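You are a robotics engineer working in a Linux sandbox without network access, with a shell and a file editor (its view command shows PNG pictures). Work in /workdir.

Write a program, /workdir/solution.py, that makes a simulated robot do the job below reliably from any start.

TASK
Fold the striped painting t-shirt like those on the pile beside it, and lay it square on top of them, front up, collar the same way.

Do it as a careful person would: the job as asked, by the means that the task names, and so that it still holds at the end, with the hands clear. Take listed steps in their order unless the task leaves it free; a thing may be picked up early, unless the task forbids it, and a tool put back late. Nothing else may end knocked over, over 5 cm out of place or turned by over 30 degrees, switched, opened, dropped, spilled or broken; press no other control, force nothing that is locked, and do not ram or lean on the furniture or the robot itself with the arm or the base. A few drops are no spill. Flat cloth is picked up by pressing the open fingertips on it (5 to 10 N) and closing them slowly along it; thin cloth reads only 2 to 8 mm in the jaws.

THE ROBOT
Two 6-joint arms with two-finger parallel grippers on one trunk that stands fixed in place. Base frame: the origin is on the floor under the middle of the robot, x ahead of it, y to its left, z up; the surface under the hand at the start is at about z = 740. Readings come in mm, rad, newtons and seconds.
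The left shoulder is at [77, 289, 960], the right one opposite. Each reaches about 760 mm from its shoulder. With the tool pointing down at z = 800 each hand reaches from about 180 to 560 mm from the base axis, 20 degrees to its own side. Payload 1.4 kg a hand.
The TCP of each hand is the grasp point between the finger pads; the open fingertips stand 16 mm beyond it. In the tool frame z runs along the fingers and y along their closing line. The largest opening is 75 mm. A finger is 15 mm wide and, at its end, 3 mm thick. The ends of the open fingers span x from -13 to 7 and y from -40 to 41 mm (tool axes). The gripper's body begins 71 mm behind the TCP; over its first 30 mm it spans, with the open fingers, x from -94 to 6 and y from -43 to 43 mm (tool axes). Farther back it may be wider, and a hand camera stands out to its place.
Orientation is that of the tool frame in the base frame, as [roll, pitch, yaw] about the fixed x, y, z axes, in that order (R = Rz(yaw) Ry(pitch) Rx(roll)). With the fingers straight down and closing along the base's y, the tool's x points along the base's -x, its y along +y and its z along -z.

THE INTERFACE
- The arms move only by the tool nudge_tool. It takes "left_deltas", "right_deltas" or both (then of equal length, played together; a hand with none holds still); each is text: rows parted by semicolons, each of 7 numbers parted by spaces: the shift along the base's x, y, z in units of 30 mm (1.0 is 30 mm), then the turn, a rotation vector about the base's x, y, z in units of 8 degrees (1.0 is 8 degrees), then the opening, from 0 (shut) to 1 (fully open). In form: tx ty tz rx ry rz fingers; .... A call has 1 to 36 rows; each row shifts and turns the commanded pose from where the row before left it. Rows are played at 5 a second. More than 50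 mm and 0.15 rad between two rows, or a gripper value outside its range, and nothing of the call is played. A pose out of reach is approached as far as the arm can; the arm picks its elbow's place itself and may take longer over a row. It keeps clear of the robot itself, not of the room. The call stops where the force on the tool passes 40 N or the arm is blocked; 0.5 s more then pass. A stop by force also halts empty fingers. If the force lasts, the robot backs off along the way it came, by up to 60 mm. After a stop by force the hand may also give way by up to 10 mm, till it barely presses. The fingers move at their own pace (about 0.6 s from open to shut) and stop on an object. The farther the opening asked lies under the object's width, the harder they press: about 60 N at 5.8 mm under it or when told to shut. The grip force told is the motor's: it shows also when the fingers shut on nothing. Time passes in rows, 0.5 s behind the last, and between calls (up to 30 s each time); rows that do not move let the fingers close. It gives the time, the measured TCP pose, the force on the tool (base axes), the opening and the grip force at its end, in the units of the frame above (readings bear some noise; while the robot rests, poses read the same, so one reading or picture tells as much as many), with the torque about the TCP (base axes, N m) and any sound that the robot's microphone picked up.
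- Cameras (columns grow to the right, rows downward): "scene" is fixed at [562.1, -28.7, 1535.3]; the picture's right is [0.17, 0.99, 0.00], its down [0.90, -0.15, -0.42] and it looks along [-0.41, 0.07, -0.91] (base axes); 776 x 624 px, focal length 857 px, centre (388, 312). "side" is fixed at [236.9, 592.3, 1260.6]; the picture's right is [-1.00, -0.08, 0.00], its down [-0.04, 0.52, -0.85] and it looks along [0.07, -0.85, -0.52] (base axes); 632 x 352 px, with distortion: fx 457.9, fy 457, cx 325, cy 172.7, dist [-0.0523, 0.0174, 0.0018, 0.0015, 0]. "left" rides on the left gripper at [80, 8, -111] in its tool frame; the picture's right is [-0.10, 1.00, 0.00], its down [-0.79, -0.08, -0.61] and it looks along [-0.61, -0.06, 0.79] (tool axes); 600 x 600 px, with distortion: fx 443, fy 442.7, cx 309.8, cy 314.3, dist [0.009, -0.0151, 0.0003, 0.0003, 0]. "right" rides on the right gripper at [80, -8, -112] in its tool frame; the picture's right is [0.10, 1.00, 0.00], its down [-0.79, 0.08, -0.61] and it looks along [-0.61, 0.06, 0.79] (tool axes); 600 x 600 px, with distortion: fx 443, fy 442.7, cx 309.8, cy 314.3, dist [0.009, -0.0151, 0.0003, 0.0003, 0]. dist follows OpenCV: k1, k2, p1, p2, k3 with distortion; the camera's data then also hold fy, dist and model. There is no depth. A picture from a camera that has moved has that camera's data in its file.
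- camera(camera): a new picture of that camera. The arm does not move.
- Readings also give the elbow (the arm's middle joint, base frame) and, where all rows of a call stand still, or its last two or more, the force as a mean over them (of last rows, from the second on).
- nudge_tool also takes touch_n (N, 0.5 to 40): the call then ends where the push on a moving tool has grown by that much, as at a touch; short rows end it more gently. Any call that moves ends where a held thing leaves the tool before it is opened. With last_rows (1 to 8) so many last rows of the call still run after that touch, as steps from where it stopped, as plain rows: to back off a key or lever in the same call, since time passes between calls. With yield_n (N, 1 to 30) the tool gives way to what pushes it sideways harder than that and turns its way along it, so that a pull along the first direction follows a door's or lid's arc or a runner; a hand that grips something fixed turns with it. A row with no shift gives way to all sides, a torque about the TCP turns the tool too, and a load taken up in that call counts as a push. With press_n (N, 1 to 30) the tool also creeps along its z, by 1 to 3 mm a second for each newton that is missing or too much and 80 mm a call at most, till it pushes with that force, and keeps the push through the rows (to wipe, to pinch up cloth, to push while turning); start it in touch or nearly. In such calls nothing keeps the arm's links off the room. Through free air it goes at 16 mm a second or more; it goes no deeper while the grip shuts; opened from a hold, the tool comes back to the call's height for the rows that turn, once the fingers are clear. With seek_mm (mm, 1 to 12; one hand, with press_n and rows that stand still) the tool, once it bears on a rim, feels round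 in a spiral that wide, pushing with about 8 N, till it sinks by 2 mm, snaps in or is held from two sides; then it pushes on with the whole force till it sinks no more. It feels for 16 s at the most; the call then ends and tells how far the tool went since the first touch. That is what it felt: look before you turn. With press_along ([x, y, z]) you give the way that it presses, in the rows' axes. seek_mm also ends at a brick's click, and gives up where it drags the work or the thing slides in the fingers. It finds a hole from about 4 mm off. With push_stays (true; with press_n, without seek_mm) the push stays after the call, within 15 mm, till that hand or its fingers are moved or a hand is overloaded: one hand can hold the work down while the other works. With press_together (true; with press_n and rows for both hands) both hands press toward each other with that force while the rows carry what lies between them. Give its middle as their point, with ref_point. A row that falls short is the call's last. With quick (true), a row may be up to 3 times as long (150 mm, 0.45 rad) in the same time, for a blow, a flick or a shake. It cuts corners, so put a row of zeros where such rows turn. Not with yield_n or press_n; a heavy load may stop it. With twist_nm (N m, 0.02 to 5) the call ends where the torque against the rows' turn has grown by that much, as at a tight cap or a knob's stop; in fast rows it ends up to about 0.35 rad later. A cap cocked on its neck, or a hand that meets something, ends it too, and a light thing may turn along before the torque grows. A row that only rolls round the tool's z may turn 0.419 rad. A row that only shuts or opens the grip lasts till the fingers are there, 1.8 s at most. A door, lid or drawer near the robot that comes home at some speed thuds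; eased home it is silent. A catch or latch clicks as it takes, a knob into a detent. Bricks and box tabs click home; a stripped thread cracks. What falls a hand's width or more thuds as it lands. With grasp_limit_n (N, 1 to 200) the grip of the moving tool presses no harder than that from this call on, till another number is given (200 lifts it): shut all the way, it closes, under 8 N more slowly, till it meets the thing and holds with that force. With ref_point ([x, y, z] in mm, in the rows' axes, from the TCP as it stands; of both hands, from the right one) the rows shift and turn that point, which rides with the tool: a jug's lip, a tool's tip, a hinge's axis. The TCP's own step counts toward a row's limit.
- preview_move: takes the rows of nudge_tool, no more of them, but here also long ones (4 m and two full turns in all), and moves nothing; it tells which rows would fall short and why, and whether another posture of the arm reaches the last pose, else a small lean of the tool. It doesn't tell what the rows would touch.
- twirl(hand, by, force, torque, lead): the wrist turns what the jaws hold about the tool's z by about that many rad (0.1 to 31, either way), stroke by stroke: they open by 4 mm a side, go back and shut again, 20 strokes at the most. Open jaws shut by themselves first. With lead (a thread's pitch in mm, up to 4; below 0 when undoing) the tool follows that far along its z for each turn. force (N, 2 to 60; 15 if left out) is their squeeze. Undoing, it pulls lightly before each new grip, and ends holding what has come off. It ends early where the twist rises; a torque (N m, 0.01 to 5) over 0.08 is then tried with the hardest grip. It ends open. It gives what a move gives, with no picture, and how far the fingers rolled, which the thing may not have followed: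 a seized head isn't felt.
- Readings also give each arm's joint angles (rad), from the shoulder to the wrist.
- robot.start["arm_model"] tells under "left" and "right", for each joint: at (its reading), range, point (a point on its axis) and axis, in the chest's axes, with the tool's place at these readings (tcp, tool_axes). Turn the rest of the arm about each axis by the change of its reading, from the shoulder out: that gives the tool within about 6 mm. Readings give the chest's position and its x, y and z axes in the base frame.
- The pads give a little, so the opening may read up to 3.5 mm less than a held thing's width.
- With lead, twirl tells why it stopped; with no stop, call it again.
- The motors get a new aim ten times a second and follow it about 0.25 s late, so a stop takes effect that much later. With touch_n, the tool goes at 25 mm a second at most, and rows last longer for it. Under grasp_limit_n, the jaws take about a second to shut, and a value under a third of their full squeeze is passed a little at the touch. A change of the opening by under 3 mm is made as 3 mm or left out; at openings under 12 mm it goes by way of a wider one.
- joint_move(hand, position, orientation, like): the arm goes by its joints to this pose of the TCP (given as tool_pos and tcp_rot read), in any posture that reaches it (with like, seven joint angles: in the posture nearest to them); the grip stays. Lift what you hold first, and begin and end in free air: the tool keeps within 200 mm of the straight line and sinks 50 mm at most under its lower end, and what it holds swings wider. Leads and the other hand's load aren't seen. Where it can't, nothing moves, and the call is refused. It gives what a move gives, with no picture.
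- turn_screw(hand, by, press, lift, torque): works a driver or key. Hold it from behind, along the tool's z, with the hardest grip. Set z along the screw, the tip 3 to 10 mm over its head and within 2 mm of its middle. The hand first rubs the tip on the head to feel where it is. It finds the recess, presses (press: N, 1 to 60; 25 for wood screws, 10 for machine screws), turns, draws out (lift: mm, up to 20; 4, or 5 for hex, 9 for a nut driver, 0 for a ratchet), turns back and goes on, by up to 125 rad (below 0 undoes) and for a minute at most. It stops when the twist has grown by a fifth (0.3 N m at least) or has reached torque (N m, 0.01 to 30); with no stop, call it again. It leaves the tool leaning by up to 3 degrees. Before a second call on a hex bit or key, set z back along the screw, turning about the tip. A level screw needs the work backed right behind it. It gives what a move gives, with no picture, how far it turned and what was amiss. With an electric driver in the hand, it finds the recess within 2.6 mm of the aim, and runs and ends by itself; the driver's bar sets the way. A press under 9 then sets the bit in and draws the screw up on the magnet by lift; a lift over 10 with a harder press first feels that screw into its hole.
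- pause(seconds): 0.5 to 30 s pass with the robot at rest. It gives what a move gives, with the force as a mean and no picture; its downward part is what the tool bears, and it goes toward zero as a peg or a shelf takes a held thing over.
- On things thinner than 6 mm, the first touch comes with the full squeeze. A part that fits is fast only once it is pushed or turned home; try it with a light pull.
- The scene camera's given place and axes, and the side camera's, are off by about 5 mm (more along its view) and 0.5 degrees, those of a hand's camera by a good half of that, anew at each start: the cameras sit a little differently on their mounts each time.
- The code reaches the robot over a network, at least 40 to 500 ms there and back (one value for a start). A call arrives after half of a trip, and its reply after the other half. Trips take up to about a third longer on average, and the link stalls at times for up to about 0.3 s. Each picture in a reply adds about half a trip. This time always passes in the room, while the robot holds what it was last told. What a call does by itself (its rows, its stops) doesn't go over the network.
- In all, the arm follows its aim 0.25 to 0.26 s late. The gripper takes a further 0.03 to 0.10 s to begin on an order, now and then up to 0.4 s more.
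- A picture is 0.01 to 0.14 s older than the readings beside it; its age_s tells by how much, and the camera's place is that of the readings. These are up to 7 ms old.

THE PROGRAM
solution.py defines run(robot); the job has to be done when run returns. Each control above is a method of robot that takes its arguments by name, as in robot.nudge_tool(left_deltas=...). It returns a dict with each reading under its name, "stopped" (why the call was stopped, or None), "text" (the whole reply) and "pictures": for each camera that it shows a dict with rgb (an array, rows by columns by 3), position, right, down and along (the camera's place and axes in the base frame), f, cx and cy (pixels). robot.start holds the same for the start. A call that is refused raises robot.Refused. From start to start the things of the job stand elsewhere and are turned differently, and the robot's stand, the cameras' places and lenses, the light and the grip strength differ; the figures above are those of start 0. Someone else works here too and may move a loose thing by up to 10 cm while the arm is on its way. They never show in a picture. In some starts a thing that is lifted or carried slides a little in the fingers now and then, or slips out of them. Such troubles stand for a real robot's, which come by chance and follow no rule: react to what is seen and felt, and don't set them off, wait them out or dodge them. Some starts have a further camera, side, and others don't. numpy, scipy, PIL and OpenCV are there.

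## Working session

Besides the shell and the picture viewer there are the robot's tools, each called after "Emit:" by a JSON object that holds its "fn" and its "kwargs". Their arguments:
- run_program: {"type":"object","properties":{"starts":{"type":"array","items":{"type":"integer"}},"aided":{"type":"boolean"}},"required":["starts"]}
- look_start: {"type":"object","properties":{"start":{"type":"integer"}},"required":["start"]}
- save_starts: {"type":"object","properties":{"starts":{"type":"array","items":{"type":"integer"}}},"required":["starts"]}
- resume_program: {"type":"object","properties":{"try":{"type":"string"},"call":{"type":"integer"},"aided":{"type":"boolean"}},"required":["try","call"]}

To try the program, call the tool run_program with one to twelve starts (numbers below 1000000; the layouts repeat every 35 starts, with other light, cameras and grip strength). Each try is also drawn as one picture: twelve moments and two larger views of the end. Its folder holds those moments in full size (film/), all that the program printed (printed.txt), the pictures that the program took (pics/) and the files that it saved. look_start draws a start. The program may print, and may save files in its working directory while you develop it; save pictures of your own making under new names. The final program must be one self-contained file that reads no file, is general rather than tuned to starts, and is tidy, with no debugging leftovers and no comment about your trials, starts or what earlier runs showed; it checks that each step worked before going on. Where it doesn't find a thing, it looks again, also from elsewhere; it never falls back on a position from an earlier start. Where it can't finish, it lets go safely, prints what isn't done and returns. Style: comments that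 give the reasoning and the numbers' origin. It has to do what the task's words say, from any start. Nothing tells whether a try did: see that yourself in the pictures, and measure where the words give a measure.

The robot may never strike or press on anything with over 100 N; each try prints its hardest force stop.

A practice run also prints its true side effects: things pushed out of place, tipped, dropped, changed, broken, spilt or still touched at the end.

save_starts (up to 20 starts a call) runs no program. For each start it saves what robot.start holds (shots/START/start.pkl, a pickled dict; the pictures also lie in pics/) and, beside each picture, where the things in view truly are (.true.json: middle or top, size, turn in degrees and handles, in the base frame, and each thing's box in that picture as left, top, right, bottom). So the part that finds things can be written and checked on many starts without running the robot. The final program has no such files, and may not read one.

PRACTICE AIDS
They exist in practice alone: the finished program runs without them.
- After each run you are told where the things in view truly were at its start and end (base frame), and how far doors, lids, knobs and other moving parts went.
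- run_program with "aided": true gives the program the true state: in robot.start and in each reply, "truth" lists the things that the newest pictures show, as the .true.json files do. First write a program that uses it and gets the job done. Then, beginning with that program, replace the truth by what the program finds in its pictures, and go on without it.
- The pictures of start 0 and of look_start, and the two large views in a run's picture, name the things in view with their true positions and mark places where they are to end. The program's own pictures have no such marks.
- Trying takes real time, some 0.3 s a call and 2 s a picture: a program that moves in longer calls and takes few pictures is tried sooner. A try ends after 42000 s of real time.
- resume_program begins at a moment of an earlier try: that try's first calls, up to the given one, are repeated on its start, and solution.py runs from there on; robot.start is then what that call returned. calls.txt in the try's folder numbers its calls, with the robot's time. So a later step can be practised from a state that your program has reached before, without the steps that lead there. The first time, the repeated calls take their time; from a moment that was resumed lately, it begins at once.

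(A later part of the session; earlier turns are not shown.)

View /tmp/a.png

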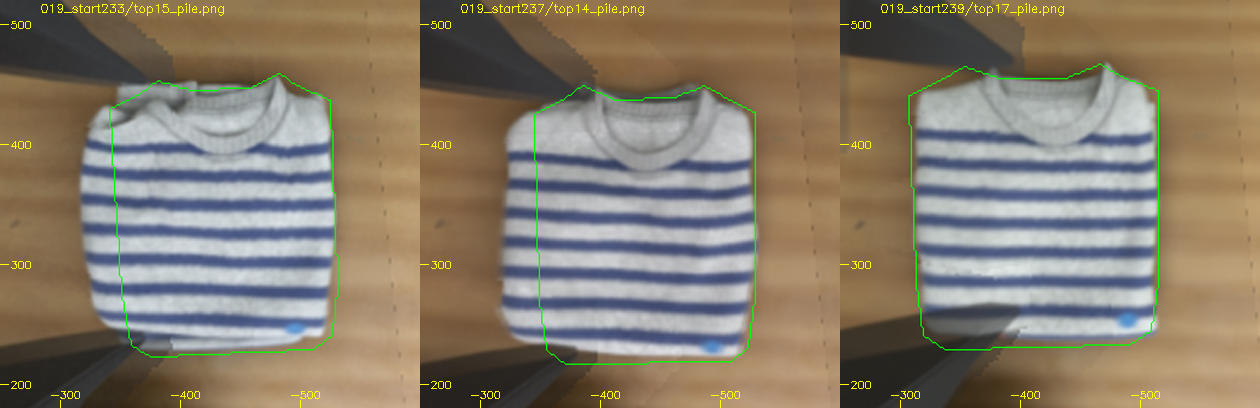

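```bash
cd /workdir && cat dev/build3.sh && wc -l dev/a3.py dev/s3.py dev/f8.py && cat dev/a3.py
```

```text
cd /workdir; cat dev/a3.py dev/s3.py dev/$1 > solution.py
  338 dev/a3.py
  267 dev/s3.py
  572 dev/f8.py
 1177 total
import contextlib
import re

import cv2
import numpy as np
from scipy.linalg import block_diag
from scipy.spatial.transform import Rotation
import os, time, pickle                                                                 #DEV
np.set_printoptions(suppress=True, precision=1, linewidth=200)                          #DEV
SID = int(os.getcwd().split('start')[-1].split('_')[0]) if 'start' in os.getcwd() else -1   #DEV
def log(*a):                                                                            #DEV
    with open('log.txt', 'a') as f: print(*a, file=f)                                   #DEV

# Units: mm, degrees and newtons. Whatever comes in pairs is in the order left, right.
HANDS = ("left", "right")
LEFT, RIGHT, BOTH = 0, 1, slice(None)
TABLE = 740.0       # height of the table top, from the robot's description
TIP = 16.0          # the fingertips stand this far beyond the TCP
OPEN = 75.0         # largest opening of the jaws
UP = np.array([0.0, 0.0, 1.0])


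class Trouble(Exception):
    """A step did not work out; the message says what is wrong."""


def heading(angle):
    """Level unit vector at this angle from the base's x axis."""
    return np.array([np.cos(np.radians(angle)), np.sin(np.radians(angle))])


def angle_of(vector):
    return np.degrees(np.arctan2(vector[..., 1], vector[..., 0]))


def at(xy, z):
    """Level points lifted to the height z."""
    xy = np.asarray(xy, float)[..., :2]
    return np.concatenate([xy, np.broadcast_to(z, xy.shape[:-1])[..., None]], -1)


def dot(a, b):
    return (a * b).sum(-1, keepdims=True)


def unit(vector):
    return vector / np.sqrt(dot(vector, vector))


def spin(vector):
    """Rotation matrices for an array of rotation vectors (rad)."""
    matrices = Rotation.from_rotvec(np.reshape(vector, (-1, 3))).as_matrix()
    return matrices.reshape(np.shape(vector) + (3,))


# --------------------------------------------------------------------------------------
# A model of the arms, to choose hand orientations that reach and that keep clear
# --------------------------------------------------------------------------------------

# The state of a hand is a row of ten numbers: the fingertips' place, three angles, the gap
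# of the jaws and the force that it exerts. With yaw, pitch and roll at 0 the fingers point
# down and close along y. Pitch swings them forward, roll then swings them to the left.
XYZ, ANGLES, GAP, PUSH = slice(0, 3), slice(3, 6), 6, slice(7, 10)
FINGERS_DOWN = np.diag([-1.0, 1.0, -1.0])

# Link lengths and joint ranges are those of robot.start["arm_model"].
BASES = np.array([[60.0, 300.0, 960.0], [60.0, -300.0, 960.0]])
UPPER_ARM, FOREARM = 264.0, 252.2
STIFFNESS = np.array([75, 70, 70, 20, 20, 10.0])  # N m/rad, measured by pressing on the table

# Balls (x, y, z, radius; tool axes) round the fingers, the gripper's body and its camera.
TOOL_BALLS = np.array([
    [-3, 0, 8, 22], [-15, 0, -25, 30], [-10, 28, -50, 22], [-10, -28, -50, 22],
    [-12, 22, -85, 24], [-12, -22, -85, 24], [-76, 22, -85, 24], [-76, -22, -85, 24],
    [-44, 0, -125, 34], [35, 0, -125, 10], [86, 0, -118, 24]], float)
RADII = np.r_[TOOL_BALLS[:, 3], 38, 36, 44, 38, 36, 40, 56, 47, 42]   # then up the arm
STAND_FRONT, STAND_TOP = 155.0, 850.0    # edge of the platform that carries the arms


def tool_axes(angles):
    """Rotation matrices of the tool for an array of (yaw, pitch, roll)."""
    yaw, pitch, roll = np.reshape(angles, (-1, 3)).T
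    turned = Rotation.from_euler("yxz", np.c_[-pitch, roll, yaw], degrees=True).as_matrix()
    return (turned @ FINGERS_DOWN).reshape(np.shape(angles) + (3,))


def posture(tcp, axes):
    """Inverse kinematics of both arms: a point on each joint's axis, those axes, and how
    far the joints stay inside their ranges (rad)."""
    x, z = axes[..., 0], axes[..., 2]
    wrist = tcp - 166 * z - 44 * x
    out = unit((wrist - BASES) * [1, 1, 0])
    across = np.cross(UP, out)
    link = unit(z - dot(z, across) * across)
    wrist_axis = np.cross(link, across)
    shoulder, fore = BASES + 20 * out, wrist - 74 * link

    def tilt(vector):
        return np.arctan2(dot(vector, out), vector[..., 2:])

    span = np.sqrt(dot(fore - shoulder, fore - shoulder))
    cosine = (UPPER_ARM ** 2 + span ** 2 - FOREARM ** 2) / (2 * UPPER_ARM * span)
    q2 = tilt(fore - shoulder) - np.arccos(np.clip(cosine, -1, 1))
    elbow = shoulder + UPPER_ARM * (np.sin(q2) * out + np.cos(q2) * UP)
    q3 = (tilt(fore - elbow) - q2 + 1.243) % (2 * np.pi) - 1
    q4 = (tilt(link) - q2 - q3 + np.pi) % (2 * np.pi) - np.pi
    q5 = np.arcsin(dot(z, across))
    q6 = np.arctan2(dot(np.cross(wrist_axis, x), z), -dot(wrist_axis, x))
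    slack = np.concatenate([2.0 - q2, q2 + 1.5, 2.85 - q3, 1.54 - abs(q4), 1.5 - abs(q5),
                            2.06 - abs(q6), (505 - span) / 100], -1)
    points = np.stack([BASES + 0 * out, shoulder, elbow, fore, wrist, wrist], -2)
    return points, np.stack([UP + 0 * out, across, across, across, wrist_axis, z], -2), slack


def levers_of(tcp, axes):
    """The joints' axes, and how far the TCP moves (mm/rad) as each of them turns."""
    points, joint_axes, _ = posture(tcp, axes)
    return joint_axes, np.cross(joint_axes, tcp[..., None, :] - points)


# Each joint stands a little off its reading. The TCP is still read well in front of its own
# shoulder, and the worse the more the posture differs from this one.
HOME_LEVERS = levers_of(np.array([[430.0, 280, 850], [430.0, -280, 850]]),
                        np.array([FINGERS_DOWN] * 2))[1]


class Arms:
    """Plays paths of both hands, given as true fingertip places."""

    def __init__(self, robot):
        self.robot = robot
        self.reading = robot.start
        # What the readings miss, for each hand: six joint offsets (rad), a shift in base
        # axes, and a shift of the camera on its mount. They are found from pictures.
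        self.errors = np.zeros((2, 12))
        self.holding = False
        self.resume(self.widths())

    def measured(self):
        """TCPs and tool axes as the motors tell them."""
        tcp = np.array([self.reading[hand + "_tool_pos"] for hand in HANDS], float)
        angles = [self.reading[hand + "_tcp_rot"] for hand in HANDS]
        return tcp, Rotation.from_euler("xyz", angles).as_matrix()

    def widths(self):
        return np.array([self.reading[hand + "_width"] for hand in HANDS])

    def misreading(self, joint_axes, levers):
        """True less read turn and TCP. Pictures tell little of a plain shift in height."""
        offsets = self.errors[:, :6, None]
        shift = (offsets * (levers - HOME_LEVERS)).sum(-2) + at(self.errors[:, 6:9], 0)
        return (offsets * joint_axes).sum(-2), shift

    def pose(self):
        """True fingertip places and tool axes."""
        tcp, axes = self.measured()
        turn, shift = self.misreading(*levers_of(tcp, axes))
        axes = spin(turn) @ axes
        return tcp + shift + TIP * axes[..., 2], axes

    def resume(self, gaps):
        """Go on from where the hands are, as the robot does at the start and after a stop."""
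        self.sent = self.measured()
        tips, axes = self.pose()
        pitch, roll, yaw = Rotation.from_matrix(axes @ FINGERS_DOWN).as_euler("yxz", degrees=True).T
        self.state = np.c_[tips, yaw, -pitch, roll, np.clip(gaps, 0, OPEN), 0 * tips]

    def command(self, states):
        """The poses to ask for. The joints are springs, so a push is made by
        asking for the pose that they will give way from under just that force."""
        axes = tool_axes(states[..., ANGLES])
        tcp = states[..., XYZ] - TIP * axes[..., 2]
        joint_axes, levers = levers_of(tcp, axes)
        turn, shift = self.misreading(joint_axes, levers)
        tip_levers = levers + np.cross(joint_axes, TIP * axes[..., None, :, 2])
        give = dot(tip_levers / 1000, states[..., None, PUSH]) / STIFFNESS[:, None]
        return (tcp - shift + (give * levers).sum(-2),
                spin((give * joint_axes).sum(-2) - turn) @ axes)

    def clearances(self, states):
        """Room to spare (mm) at the joint limits, the platform, the table and between the arms."""
        tcp, axes = self.command(states)
        points, joint_axes, slack = posture(tcp, axes)
        shoulder, elbow, fore, wrist = (points[..., k, :] for k in (1, 2, 3, 4))
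        bulge = np.cross(unit(fore - elbow), joint_axes[..., 1, :])   # the forearm is bowed
        links = [wrist, wrist + 66 * joint_axes[..., 4, :], fore]
        links += [fore + k * ((elbow - fore) / 4 + 15 * bulge) for k in (1, 2, 3)]
        links += [elbow + k * (shoulder - elbow) / 4 for k in (0, 1, 2)]
        tool = tcp[..., None, :] + TOOL_BALLS[:, :3] @ np.swapaxes(axes, -1, -2)
        balls = np.concatenate([tool, np.stack(links, -2)], -2)
        apart = balls[..., LEFT, :, None, :] - balls[..., RIGHT, None, :, :]
        between = (np.sqrt((apart ** 2).sum(-1)) - RADII[:, None] - RADII).min(-1)
        ahead, above = balls[..., :14, 0] - STAND_FRONT, balls[..., :14, 2] - STAND_TOP
        stand = np.where((ahead > 0) & (above > 0), np.hypot(ahead, above),
                         np.maximum(ahead, above)) - RADII[:14]
        upward = tool_axes(states[..., ANGLES])[..., 2, :]
        table = (states[..., 2:3] - TABLE + upward @ (TOOL_BALLS[4:, :3] - TIP * UP).T
                 - TOOL_BALLS[4:, 3])
        flat = states.shape[:-2] + (-1,)
        return 100 * slack.reshape(flat), stand.reshape(flat), table.reshape(flat), between

    def ease(self, path, tied=True, spare=0):
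        """Turn the hands along a path as little and as smoothly as reach and clearance
        allow (Gauss-Newton). Open fingers near the table keep their yaw and roll."""
        count = len(path)
        low = (path[..., 2] < TABLE + 20) & (path[..., GAP] > 0) | (path[..., PUSH] @ UP < 0)
        weights = np.where(low[..., None], [10.0, 1.0, 400.0], 1.0)
        steps = (np.eye(count) - np.eye(count, k=-1))[0 if tied else 1:]
        stay = np.diag(weights.ravel()) + np.kron(steps.T @ steps, np.eye(6)) * (6 if tied else 1e4)
        probes = np.r_[np.zeros((1, 6)), np.eye(6) / 2].reshape(7, 1, 2, 3)

        def shortfalls(changes, parting):
            trial = np.repeat(path[None], len(changes), 0)
            trial[..., ANGLES] += changes
            rooms = zip(self.clearances(trial), (8, 12 + spare, 14, 16 + spare), (14, 7, 7, parting))
            return np.concatenate([weight * np.maximum(margin - room, 0)
                                   for room, margin, weight in rooms], -1)

        change = np.zeros(count * 6)
        # Reach comes first: the arms are parted only once both have a sensible posture.
        for parting in (0, 0, 0, 0.5, 1, 2) + (4,) * 14:
            lack = shortfalls(change.reshape(count, 2, 3) + probes, parting)
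            slope = (2 * (lack[1:] - lack[0])).transpose(1, 0, 2)
            normal = stay + block_diag(*(slope @ slope.transpose(0, 2, 1)))
            step = np.linalg.solve(normal, stay @ change + (slope @ lack[0, ..., None]).ravel())
            trials = change - np.outer([1, 0.5, 0.2, 0.05], np.clip(step, -15, 15))
            costs = (shortfalls(trials.reshape(-1, count, 2, 3), parting) ** 2).sum((1, 2))
            change = trials[np.argmin(costs + (trials @ stay * trials).sum(1))]
        eased = path.copy()
        eased[..., ANGLES] += change.reshape(count, 2, 3)
        return eased

    def plan(self, goals):
        """States, one for each row, from the present one through the goals."""
        path = [self.state]
        for goal, step, rows in goals:
            way = np.nan_to_num(goal - path[-1])
            rows = max(rows, np.linalg.norm(way[:, XYZ], axis=1).max() / step,
                       np.linalg.norm(way[:, ANGLES], axis=1).max() / 8)
            rows = int(np.ceil(rows))
            path += list(path[-1] + way * np.linspace(1 / rows, 1, rows)[:, None, None])
        return np.array(path[1:])

    def rows_for(self, path, split=True):
        """A path as rows of nudge_tool (row, hand, 7 numbers), and each row's place in it."""
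        rows, places = [], []
        tcp, axes = self.sent
        for place, (goal_tcp, goal_axes) in enumerate(zip(*self.command(path))):
            shift = goal_tcp - tcp
            turn = Rotation.from_matrix(goal_axes @ np.swapaxes(axes, 1, 2)).as_rotvec()
            # A row may be 50 mm and 0.15 rad long; its units are 30 mm and 8 degrees.
            parts = 1 + split * int(max(np.linalg.norm(shift, axis=1).max() / 49.5,
                                        np.linalg.norm(turn, axis=1).max() / 0.148))
            rows += [np.c_[shift / 30 / parts, np.degrees(turn) / 8 / parts,
                           np.clip(path[place, :, GAP] / OPEN, 0, 1)]] * parts
            places += [place] * parts
            tcp, axes = goal_tcp, goal_axes
        return np.array(rows), places

    def objection(self, path):
        """Whether a path would fall short. Where room is tight, the robot's preview decides."""
        _, stand, _, between = self.clearances(path)
        if min(stand.min(), between.min()) > 40:
            return False
        sparse, _ = self.rows_for(path[::-1 - len(path) // 36][::-1], split=False)
        text = self.robot.preview_move(**as_text(sparse))["text"]
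        if "fall short" in text: log('   PREVIEW', text[:300])                           #DEV
        return "fall short" in text

    def move(self, *goals, tag=''):
        """Go through the goals. Each time the robot finds the way too tight, beforehand or
        on the way, the rest is eased again with more room to spare."""
        path, spare = self.plan(goals), 0
        for _ in range(7):
            eased = self.ease(path, spare=spare)
            if spare < 20 and self.objection(eased):
                spare += 11
                continue
            rooms = [r.min(-1) for r in self.clearances(eased)]; self.tag = tag          #DEV
            bad = any(r.min() < m for r, m in zip(rooms, (2, 3, 5, 8)))                  #DEV
            log('!!' if bad else '..', tag, 'slack/stand/table/gap', np.array([r.min() for r in rooms]).round(), 'spare', spare, 'of', len(path), 'end', eased[-1][:, :6].round().ravel())  #DEV
            cut = self.play(eased)
            if cut is None:
                return
            path = eased[min(cut + 1, len(path) - 1):]
            if "would meet" in self.reading["text"]:
                spare += 11
                if spare > 45:
                    break
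        raise Trouble("a place is out of reach")

    def play(self, path):
        """Play a path. A row that falls short, or cloth that gives way between closing
        fingers, ends a call without harm: then the place where it ended is returned."""
        rows, places = self.rows_for(path)
        for first in range(0, len(rows), 36):
            t0 = time.time()                                                             #DEV
            self.reading = self.robot.nudge_tool(**as_text(rows[first:first + 36]))
            r = self.reading; ex = [l for l in r['text'].split('\n') if l and not l.startswith(('time_s', 'left_', 'right_', 'chest', 'left joints', 'right joints', 'stops so', 'truth'))]  #DEV
            log('[%s] rows %d t=%.1f real %.0f' % (self.tag, len(rows[first:first + 36]), r['time_s'], time.time() - t0), 'STOPPED ' + r['stopped'] if r['stopped'] else '', ex or '')   #DEV
            stopped = self.reading["stopped"] or ""
            end = re.search(r"(?:stopped in|out of reach.*?) row (\d+)", stopped + self.reading["text"])
            if stopped or end:
                cut = places[min(first + int(end[1]), len(rows)) - 1] if end else 0
                self.resume(path[cut, :, GAP])
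                log('     CUT', cut, 'tips', self.pose()[0].ravel(), 'w', self.widths())   #DEV
                if stopped and "left the tool" not in stopped:
                    raise Trouble("a move was stopped: " + stopped)
                if not stopped and path[cut, :, PUSH].any():      # the push is still asked for
                    self.sent, self.state = self.command(path[cut]), path[cut]
            else:
                cut = None
            # Jaws that have lost the cloth read 0.0.
            if self.holding and self.widths().min() < 0.4:
                self.resume(0 * self.widths())
                raise Trouble("the shirt slipped out of the fingers")
            if cut is not None:
                return cut
        self.sent, self.state = self.command(path[-1]), path[-1]
        log('     off', (self.pose()[0] - self.state[:, XYZ]).ravel(), 'F', r['left_contact_force'], r['right_contact_force'], 'w', self.widths())   #DEV
        return None


def as_text(rows):
    return {hand + "_deltas": ";".join(" ".join("%.4f" % x for x in row) for row in rows[:, k])
            for k, hand in enumerate(HANDS)}


def aim(tip=None, yaw=None, pitch=None, roll=None, gap=None, push=None, hand=BOTH,
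        step=45.0, rows=1):
    """A goal for Arms.move. What is left out stays as it is. Step is the way of one row."""
    goal = np.full((2, 10), np.nan)
    for column, value in zip((XYZ, 3, 4, 5, GAP, PUSH), (tip, yaw, pitch, roll, gap, push)):
        if value is not None:
            goal[hand, column] = value
    return goal, step, rows
```

```bash
cd /workdir && cat dev/s3.py
```

```text
# --------------------------------------------------------------------------------------
# Seeing: the hand cameras tell bare table from cloth
# --------------------------------------------------------------------------------------

# Half of the flat shirt's outline, as measured in pictures: (way from the hem to the
# collar, way from the middle line). Hem corner, armpit, cuff, shoulder seam, collar.
HALF_SHIRT = [(0, 166), (264, 167), (248, 205), (336, 260), (346, 252), (408, 143),
              (438, 66), (451, 54), (436, 25)]
# The same for a folded one, from its middle, in parts of its length and width.
HALF_FOLDED = [(-0.49, 0.37), (-0.44, 0.455), (-0.26, 0.485), (0.40, 0.497), (0.46, 0.35),
               (0.50, 0.275), (0.455, 0.13)]
SHIRT, FOLDED = (np.array(half + [(a, -b) for a, b in half[::-1]], float)
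                 for half in (HALF_SHIRT, HALF_FOLDED))
PILE_TOP = TABLE + 42       # two folded shirts of 21 mm
PILE_RIM = TABLE + 28       # the height at which the upper one is widest

CELL, CORNER = 2.0, np.array([130.0, -720.0])     # the map of the table
GRID = CORNER + CELL * np.moveaxis(np.mgrid[:330, :630], 0, -1)

# Usual sizes of a hand's errors (see Arms.errors); the wrist joints are the least exact.
ERROR_SIZES = np.r_[np.radians([0.7, 0.6, 0.6, 1.7, 1.3, 2.0]), 2.5, 2.5, 3.0, 2.5, 2.5, 2.5]


def disc(size):
    return cv2.getStructuringElement(cv2.MORPH_ELLIPSE, (size, size))


def placed(outline, pose):
    """An outline, or one point of it, laid on the table at the pose (x, y, angle)."""
    return pose[:2] + np.asarray(outline) @ np.array([heading(pose[2]), heading(pose[2] + 90)])


def local(points, pose):
    """Points of the table in the axes of a pose: the reverse of placed."""
    return (points - pose[:2]) @ np.array([heading(pose[2]), heading(pose[2] + 90)]).T


class View:
    """A picture of a hand's camera, each pixel marked cloth (1), table (-1) or unknown (0)."""

    def __init__(self, hand, picture, tcps, axes, width):
        self.hand, self.tcp, self.axes = hand, tcps[hand], axes[hand]
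        joint_axes, levers = levers_of(tcps, axes)
        self.joint_axes, self.levers = joint_axes[hand], (levers - HOME_LEVERS)[hand]
        self.offset = np.array(picture["position"], float) - self.tcp
        self.frame = np.array([picture[key] for key in ("right", "down", "along")], float)
        self.lens = (np.array([[picture["f"], 0, picture["cx"]],
                               [0, picture.get("fy", picture["f"]), picture["cy"]], [0, 0, 1.0]]),
                     np.array(picture.get("dist", [0] * 5), float))
        rgb = cv2.GaussianBlur(np.asarray(picture["rgb"])[..., :3].astype(np.float32), (0, 0), 1.2)
        light = rgb.sum(2)
        warmth = (rgb[..., 0] - rgb[..., 2]) / (light + 1)
        free = ~self.own_gripper(light.shape, width)
        # Wood has a warmth of 0.2 to 0.35, the grey cloth about 0, its stripes less. Each
        # camera has its own cast, so the limit is put half way between the two it sees.
        wood = free & (warmth > 0.16)
        wood_warmth, wood_light = ((np.median(warmth[wood]), np.median(light[wood]))
                                   if wood.sum() > 2000 else (0.27, 0.8 * np.median(light[free])))
        grey = free & (light > 0.9 * wood_light) & (warmth < wood_warmth - 0.13)
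        grey_warmth = np.median(warmth[grey]) if grey.sum() > 2000 else wood_warmth - 0.26
        wood = warmth > (wood_warmth + grey_warmth) / 2
        self.blueness = grey_warmth - warmth
        # The robot is as grey as the cloth but much darker; the stripes are dark but blue.
        cloth = ~wood & (light > np.where(self.blueness > 0.14, 0.25, 0.6) * wood_light)
        wood &= light > 0.15 * wood_light
        self.rgb = rgb                                                                   #DEV
        self.marks = (cloth.astype(np.float32) - wood) * free

    def rays(self, pixels):
        """Directions (camera axes) of an array of (column, row)."""
        flat = cv2.undistortPoints(np.float32(pixels).reshape(-1, 1, 2), *self.lens)[:, 0]
        return np.c_[flat, np.ones(len(flat))]

    def own_gripper(self, shape, width):
        """Pixels that may show the hand itself: its outline in the plane of the fingers."""
        rows, columns = np.mgrid[:shape[0]:4, :shape[1]:4]
        rays = self.rays(np.dstack([columns, rows])) @ self.frame @ self.axes
        eye = self.offset @ self.axes
        _, y, z = (eye + rays * (-eye[0] / np.minimum(rays[:, :1], -0.01))).T
        finger = (z < 42) & (abs(abs(y) - width / 2 - 5) < np.interp(z, [-50, 0, 42], [38, 17, 11]))
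        hidden = (finger | (z < -50)).reshape(rows.shape)
        return np.kron(hidden, np.ones((4, 4), bool))[:shape[0], :shape[1]]

    def camera(self, errors):
        """The camera's true place and axes."""
        offsets, shift, mount = np.split(errors[self.hand], [6, 9])
        turn, tcp = spin(offsets @ self.joint_axes), self.tcp + offsets @ self.levers + shift
        return tcp + turn @ (self.offset + self.axes @ mount), self.frame @ turn.T

    def edge_rays(self):
        """Rays through some hundred pixels where cloth borders on table."""
        table = cv2.morphologyEx(np.uint8(self.marks < 0), cv2.MORPH_OPEN, disc(5))
        cloth = cv2.morphologyEx(np.uint8(self.marks > 0), cv2.MORPH_CLOSE, disc(5))
        known = cv2.erode(cv2.morphologyEx(table | cloth, cv2.MORPH_CLOSE, disc(5)), disc(9))
        rows, columns = np.nonzero(cv2.morphologyEx(table, cv2.MORPH_GRADIENT, disc(3)) & known)
        picked = np.random.default_rng(0).permutation(len(rows))[:300]
        return self.rays(np.c_[columns, rows][picked]) if len(picked) else np.zeros((0, 3))

    def on_level(self, rays, errors, z):
        place, frame = self.camera(errors)
        rays = rays @ frame
        return (place + rays * (z - place[2]) / np.minimum(rays[:, 2:], -0.05))[:, :2]

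    def from_above(self, image, errors, z):
        """An image of this view drawn on the map, as if all of it lay at the height z."""
        place, frame = self.camera(errors)
        x, y, depth = np.moveaxis(np.float32((at(GRID, z) - place) @ frame.T), -1, 0)
        x, y = x / np.maximum(depth, 1), y / np.maximum(depth, 1)
        (matrix, (k1, k2, *_)), radius = self.lens, x * x + y * y
        scale = np.where((depth > 1) & (radius < 1.2), 1 + radius * (k1 + radius * k2), 1e4)
        return cv2.remap(np.float32(image), np.float32(matrix[0, 2] + matrix[0, 0] * x * scale),
                         np.float32(matrix[1, 2] + matrix[1, 1] * y * scale), cv2.INTER_LINEAR)


def table_map(views, errors, z):
    """Marks of the map's cells at the height z. A cell through which a view sees the table
    is empty: that takes off what a thick edge hides. Views flatter than 45 degrees are
    inexact, so they only fill the gaps."""
    def merged(marks):
        return np.float32(np.where(marks.min(0) < -0.01, -1, marks.max(0) > 0.01))

    marks = np.array([view.from_above(view.marks, errors, z) for view in views])
    eyes = [view.camera(errors)[0] for view in views]
    steep = merged(marks * [np.linalg.norm(GRID - eye[:2], axis=2) < eye[2] - z for eye in eyes])
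    return np.where(steep != 0, steep, merged(marks))


def search(marks, outline, angles):
    """The pose at which an outline fits the map best, to about a centimetre."""
    coarse, cell = cv2.resize(marks, None, fx=1 / 3, fy=1 / 3, interpolation=cv2.INTER_AREA), 3 * CELL
    middle = outline.mean(0)
    half = int(np.linalg.norm(outline - middle, axis=1).max() / cell) + 6
    coarse = np.pad(coarse, half)
    best = (-np.inf, None)
    for angle in angles:
        corners = placed(outline - middle, np.array([0, 0, angle])) / cell + half
        inside = cv2.fillPoly(np.zeros((2 * half + 1,) * 2, np.float32),
                              [np.int32(np.round(corners[:, ::-1]))], 1)
        scores = cv2.matchTemplate(coarse, 2 * inside - cv2.dilate(inside, disc(9)), cv2.TM_CCORR)
        centre = CORNER + CELL + cell * np.array(np.unravel_index(scores.argmax(), scores.shape))
        if scores.max() > best[0]:
            best = (scores.max(), np.r_[placed(-middle, np.r_[centre, angle]), angle])
    return best[1]


def off_outline(points, outline):
    """Distance of points from an outline that runs clockwise; below 0 inside."""
    sides = np.roll(outline, -1, 0) - outline
    away = points[:, None] - outline
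    away = away - sides * np.clip(dot(away, sides) / dot(sides, sides), 0, 1)
    nearest = dot(away, away)[..., 0].argmin(1)
    away, sides = away[np.arange(len(points)), nearest], sides[nearest]
    return np.hypot(*away.T) * np.sign(sides[:, 0] * away[:, 1] - sides[:, 1] * away[:, 0])


def robust_fit(misses, guess, usual, sizes):
    """Gauss-Newton on misses(x) (mm), heeding ever less those that are far off. x is
    expected to lie within about its sizes of its usual value."""
    x = np.array(guess, float)
    for limit in (30, 20, 14, 10, 7, 5, 4, 3, 3, 3, 3):
        miss = misses(x)
        slopes = np.array([misses(x + step) - miss for step in np.diag(sizes / 200)]).T * 200
        # Neighbouring edge pixels share their errors, so each counts as 4 mm uncertain.
        weights = 1 / (1 + (miss / limit) ** 2) ** 2 / max(4, limit) ** 2
        normal = slopes.T @ (slopes * weights[:, None]) + np.eye(len(x))
        x -= sizes * np.linalg.solve(normal, slopes.T @ (weights * miss) + (x - usual) / sizes)
    return x


def fit_shirt(views, pose, errors):
    """The flat shirt's pose and both hands' errors, from its outline in all the views."""
    rays = [view.edge_rays() for view in views]

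    def misses(x):
        points = [view.on_level(ray, x[3:].reshape(2, -1), TABLE + 2) for view, ray in zip(views, rays)]
        return off_outline(np.concatenate(points), placed(SHIRT, x[:3]))

    x = robust_fit(misses, np.r_[pose, errors.ravel()], np.r_[pose, 0 * errors.ravel()],
                   np.r_[50, 50, 20, ERROR_SIZES, ERROR_SIZES])
    return x[:3], x[3:].reshape(2, -1)


def fit_pile(views, errors, guess, z):
    """Middle, angle, length and width of the pile, from the edges near a guess at these."""
    points = np.concatenate([view.on_level(view.edge_rays(), errors, z) for view in views])
    points = points[abs(off_outline(points, placed(FOLDED * guess[3:], guess))) < 30]
    return robust_fit(lambda x: off_outline(points, placed(FOLDED * x[3:], x)), guess, guess,
                      np.array([50, 50, 20, 5, 5.0]))


def filled(outline):
    """The map's cells inside an outline."""
    corners = np.int32(np.round((outline - CORNER) / CELL * 8))[:, ::-1]
    return cv2.fillPoly(np.zeros(GRID.shape[:2], np.uint8), [corners], 1, shift=3)


def agreement(marks, region):
    """In bands 6 to 16 mm inside and outside a region's edge: the share of the cells that
    are known, and the share of these that show cloth inside and table outside."""
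    inner = cv2.erode(region, disc(7)) - cv2.erode(region, disc(17))
    outer = cv2.dilate(region, disc(17)) - cv2.dilate(region, disc(7))
    votes = np.r_[marks[inner > 0], -marks[outer > 0]]
    return (votes != 0).mean(), ((votes > 0).sum() + 100) / ((votes != 0).sum() + 100)


def striped(views, errors, z, outline):
    """How blue the cloth inside an outline is, on average."""
    inside, blue, cloth = filled(outline) > 0, 0, 1
    for view in views:
        blue += view.from_above(view.blueness * (view.marks > 0), errors, z)[inside].sum()
        cloth += view.from_above(view.marks > 0, errors, z)[inside].sum()
    return blue / cloth


def cloth_region(marks, seed):
    """The piece of cloth at the seed point, without specks and with its paint spots filled."""
    cloth = cv2.morphologyEx(np.uint8(marks > 0), cv2.MORPH_CLOSE, disc(3))
    outlines = cv2.findContours(cv2.morphologyEx(cloth, cv2.MORPH_OPEN, disc(3)),
                                cv2.RETR_EXTERNAL, cv2.CHAIN_APPROX_SIMPLE)[0]
    cell = tuple(float(k) for k in (seed - CORNER)[::-1] / CELL)
    best = max(outlines, key=lambda outline: cv2.pointPolygonTest(outline, cell, True), default=None)
    return cv2.drawContours(0 * cloth, [best], 0, 1, -1) if best is not None else 0 * cloth


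class Shape:
    """The partly folded shirt from above. Its own axes go by the first fold, its far edge:
    across, away from the robot, and along, to the left."""

    def __init__(self, region, angle):
        self.region = region
        for _ in range(2):
            self.turn_to(angle)
            stations = np.arange(self.ends[0] + 60, self.ends[1] - 30, 8)
            far = [self.sides(along)[1] for along in stations]
            angle -= np.degrees(np.arctan(np.polyfit(stations, far, 1)[0]))
        self.turn_to(angle)

    def turn_to(self, angle):
        self.angle, self.axes = angle, np.array([heading(angle), heading(angle + 90)])
        self.across, self.along = self.axes
        self.points = GRID[self.region > 0] @ self.axes.T
        self.ends = np.array([self.points[:, 1].min(), self.points[:, 1].max()])

    def sides(self, along):
        """The near and the far edge at this place along the shirt."""
        across = self.points[abs(self.points[:, 1] - along) < 12, 0]
        return np.array([across.min(), across.max()])

    def edge(self, near, inward):
        """Where a line that runs inward through a point near the outline meets the cloth."""
        line = near + np.arange(-12, 40)[:, None] * inward
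        rows, columns = np.int32(np.round((line - CORNER) / CELL)).T
        return line[self.region[rows, columns].argmax()]

    def widths(self):
        return np.array([np.ptp(self.sides(along))
                         for along in np.linspace(self.ends[0] + 50, self.ends[1] - 25, 5)])

    def corners(self, end):
        """The near and the far corner at the right (0) or left (1) end, in its own axes.
        Corners are rounded, so the side is taken 60 mm and the end 14 mm away from them."""
        outward = 2 * end - 1
        sides = self.sides(self.ends[end] - 60 * outward)
        return np.c_[sides, [outward * (outward * self.points[abs(self.points[:, 0] - x) < 5, 1]).max()
                             for x in sides + [14, -14]]]
```

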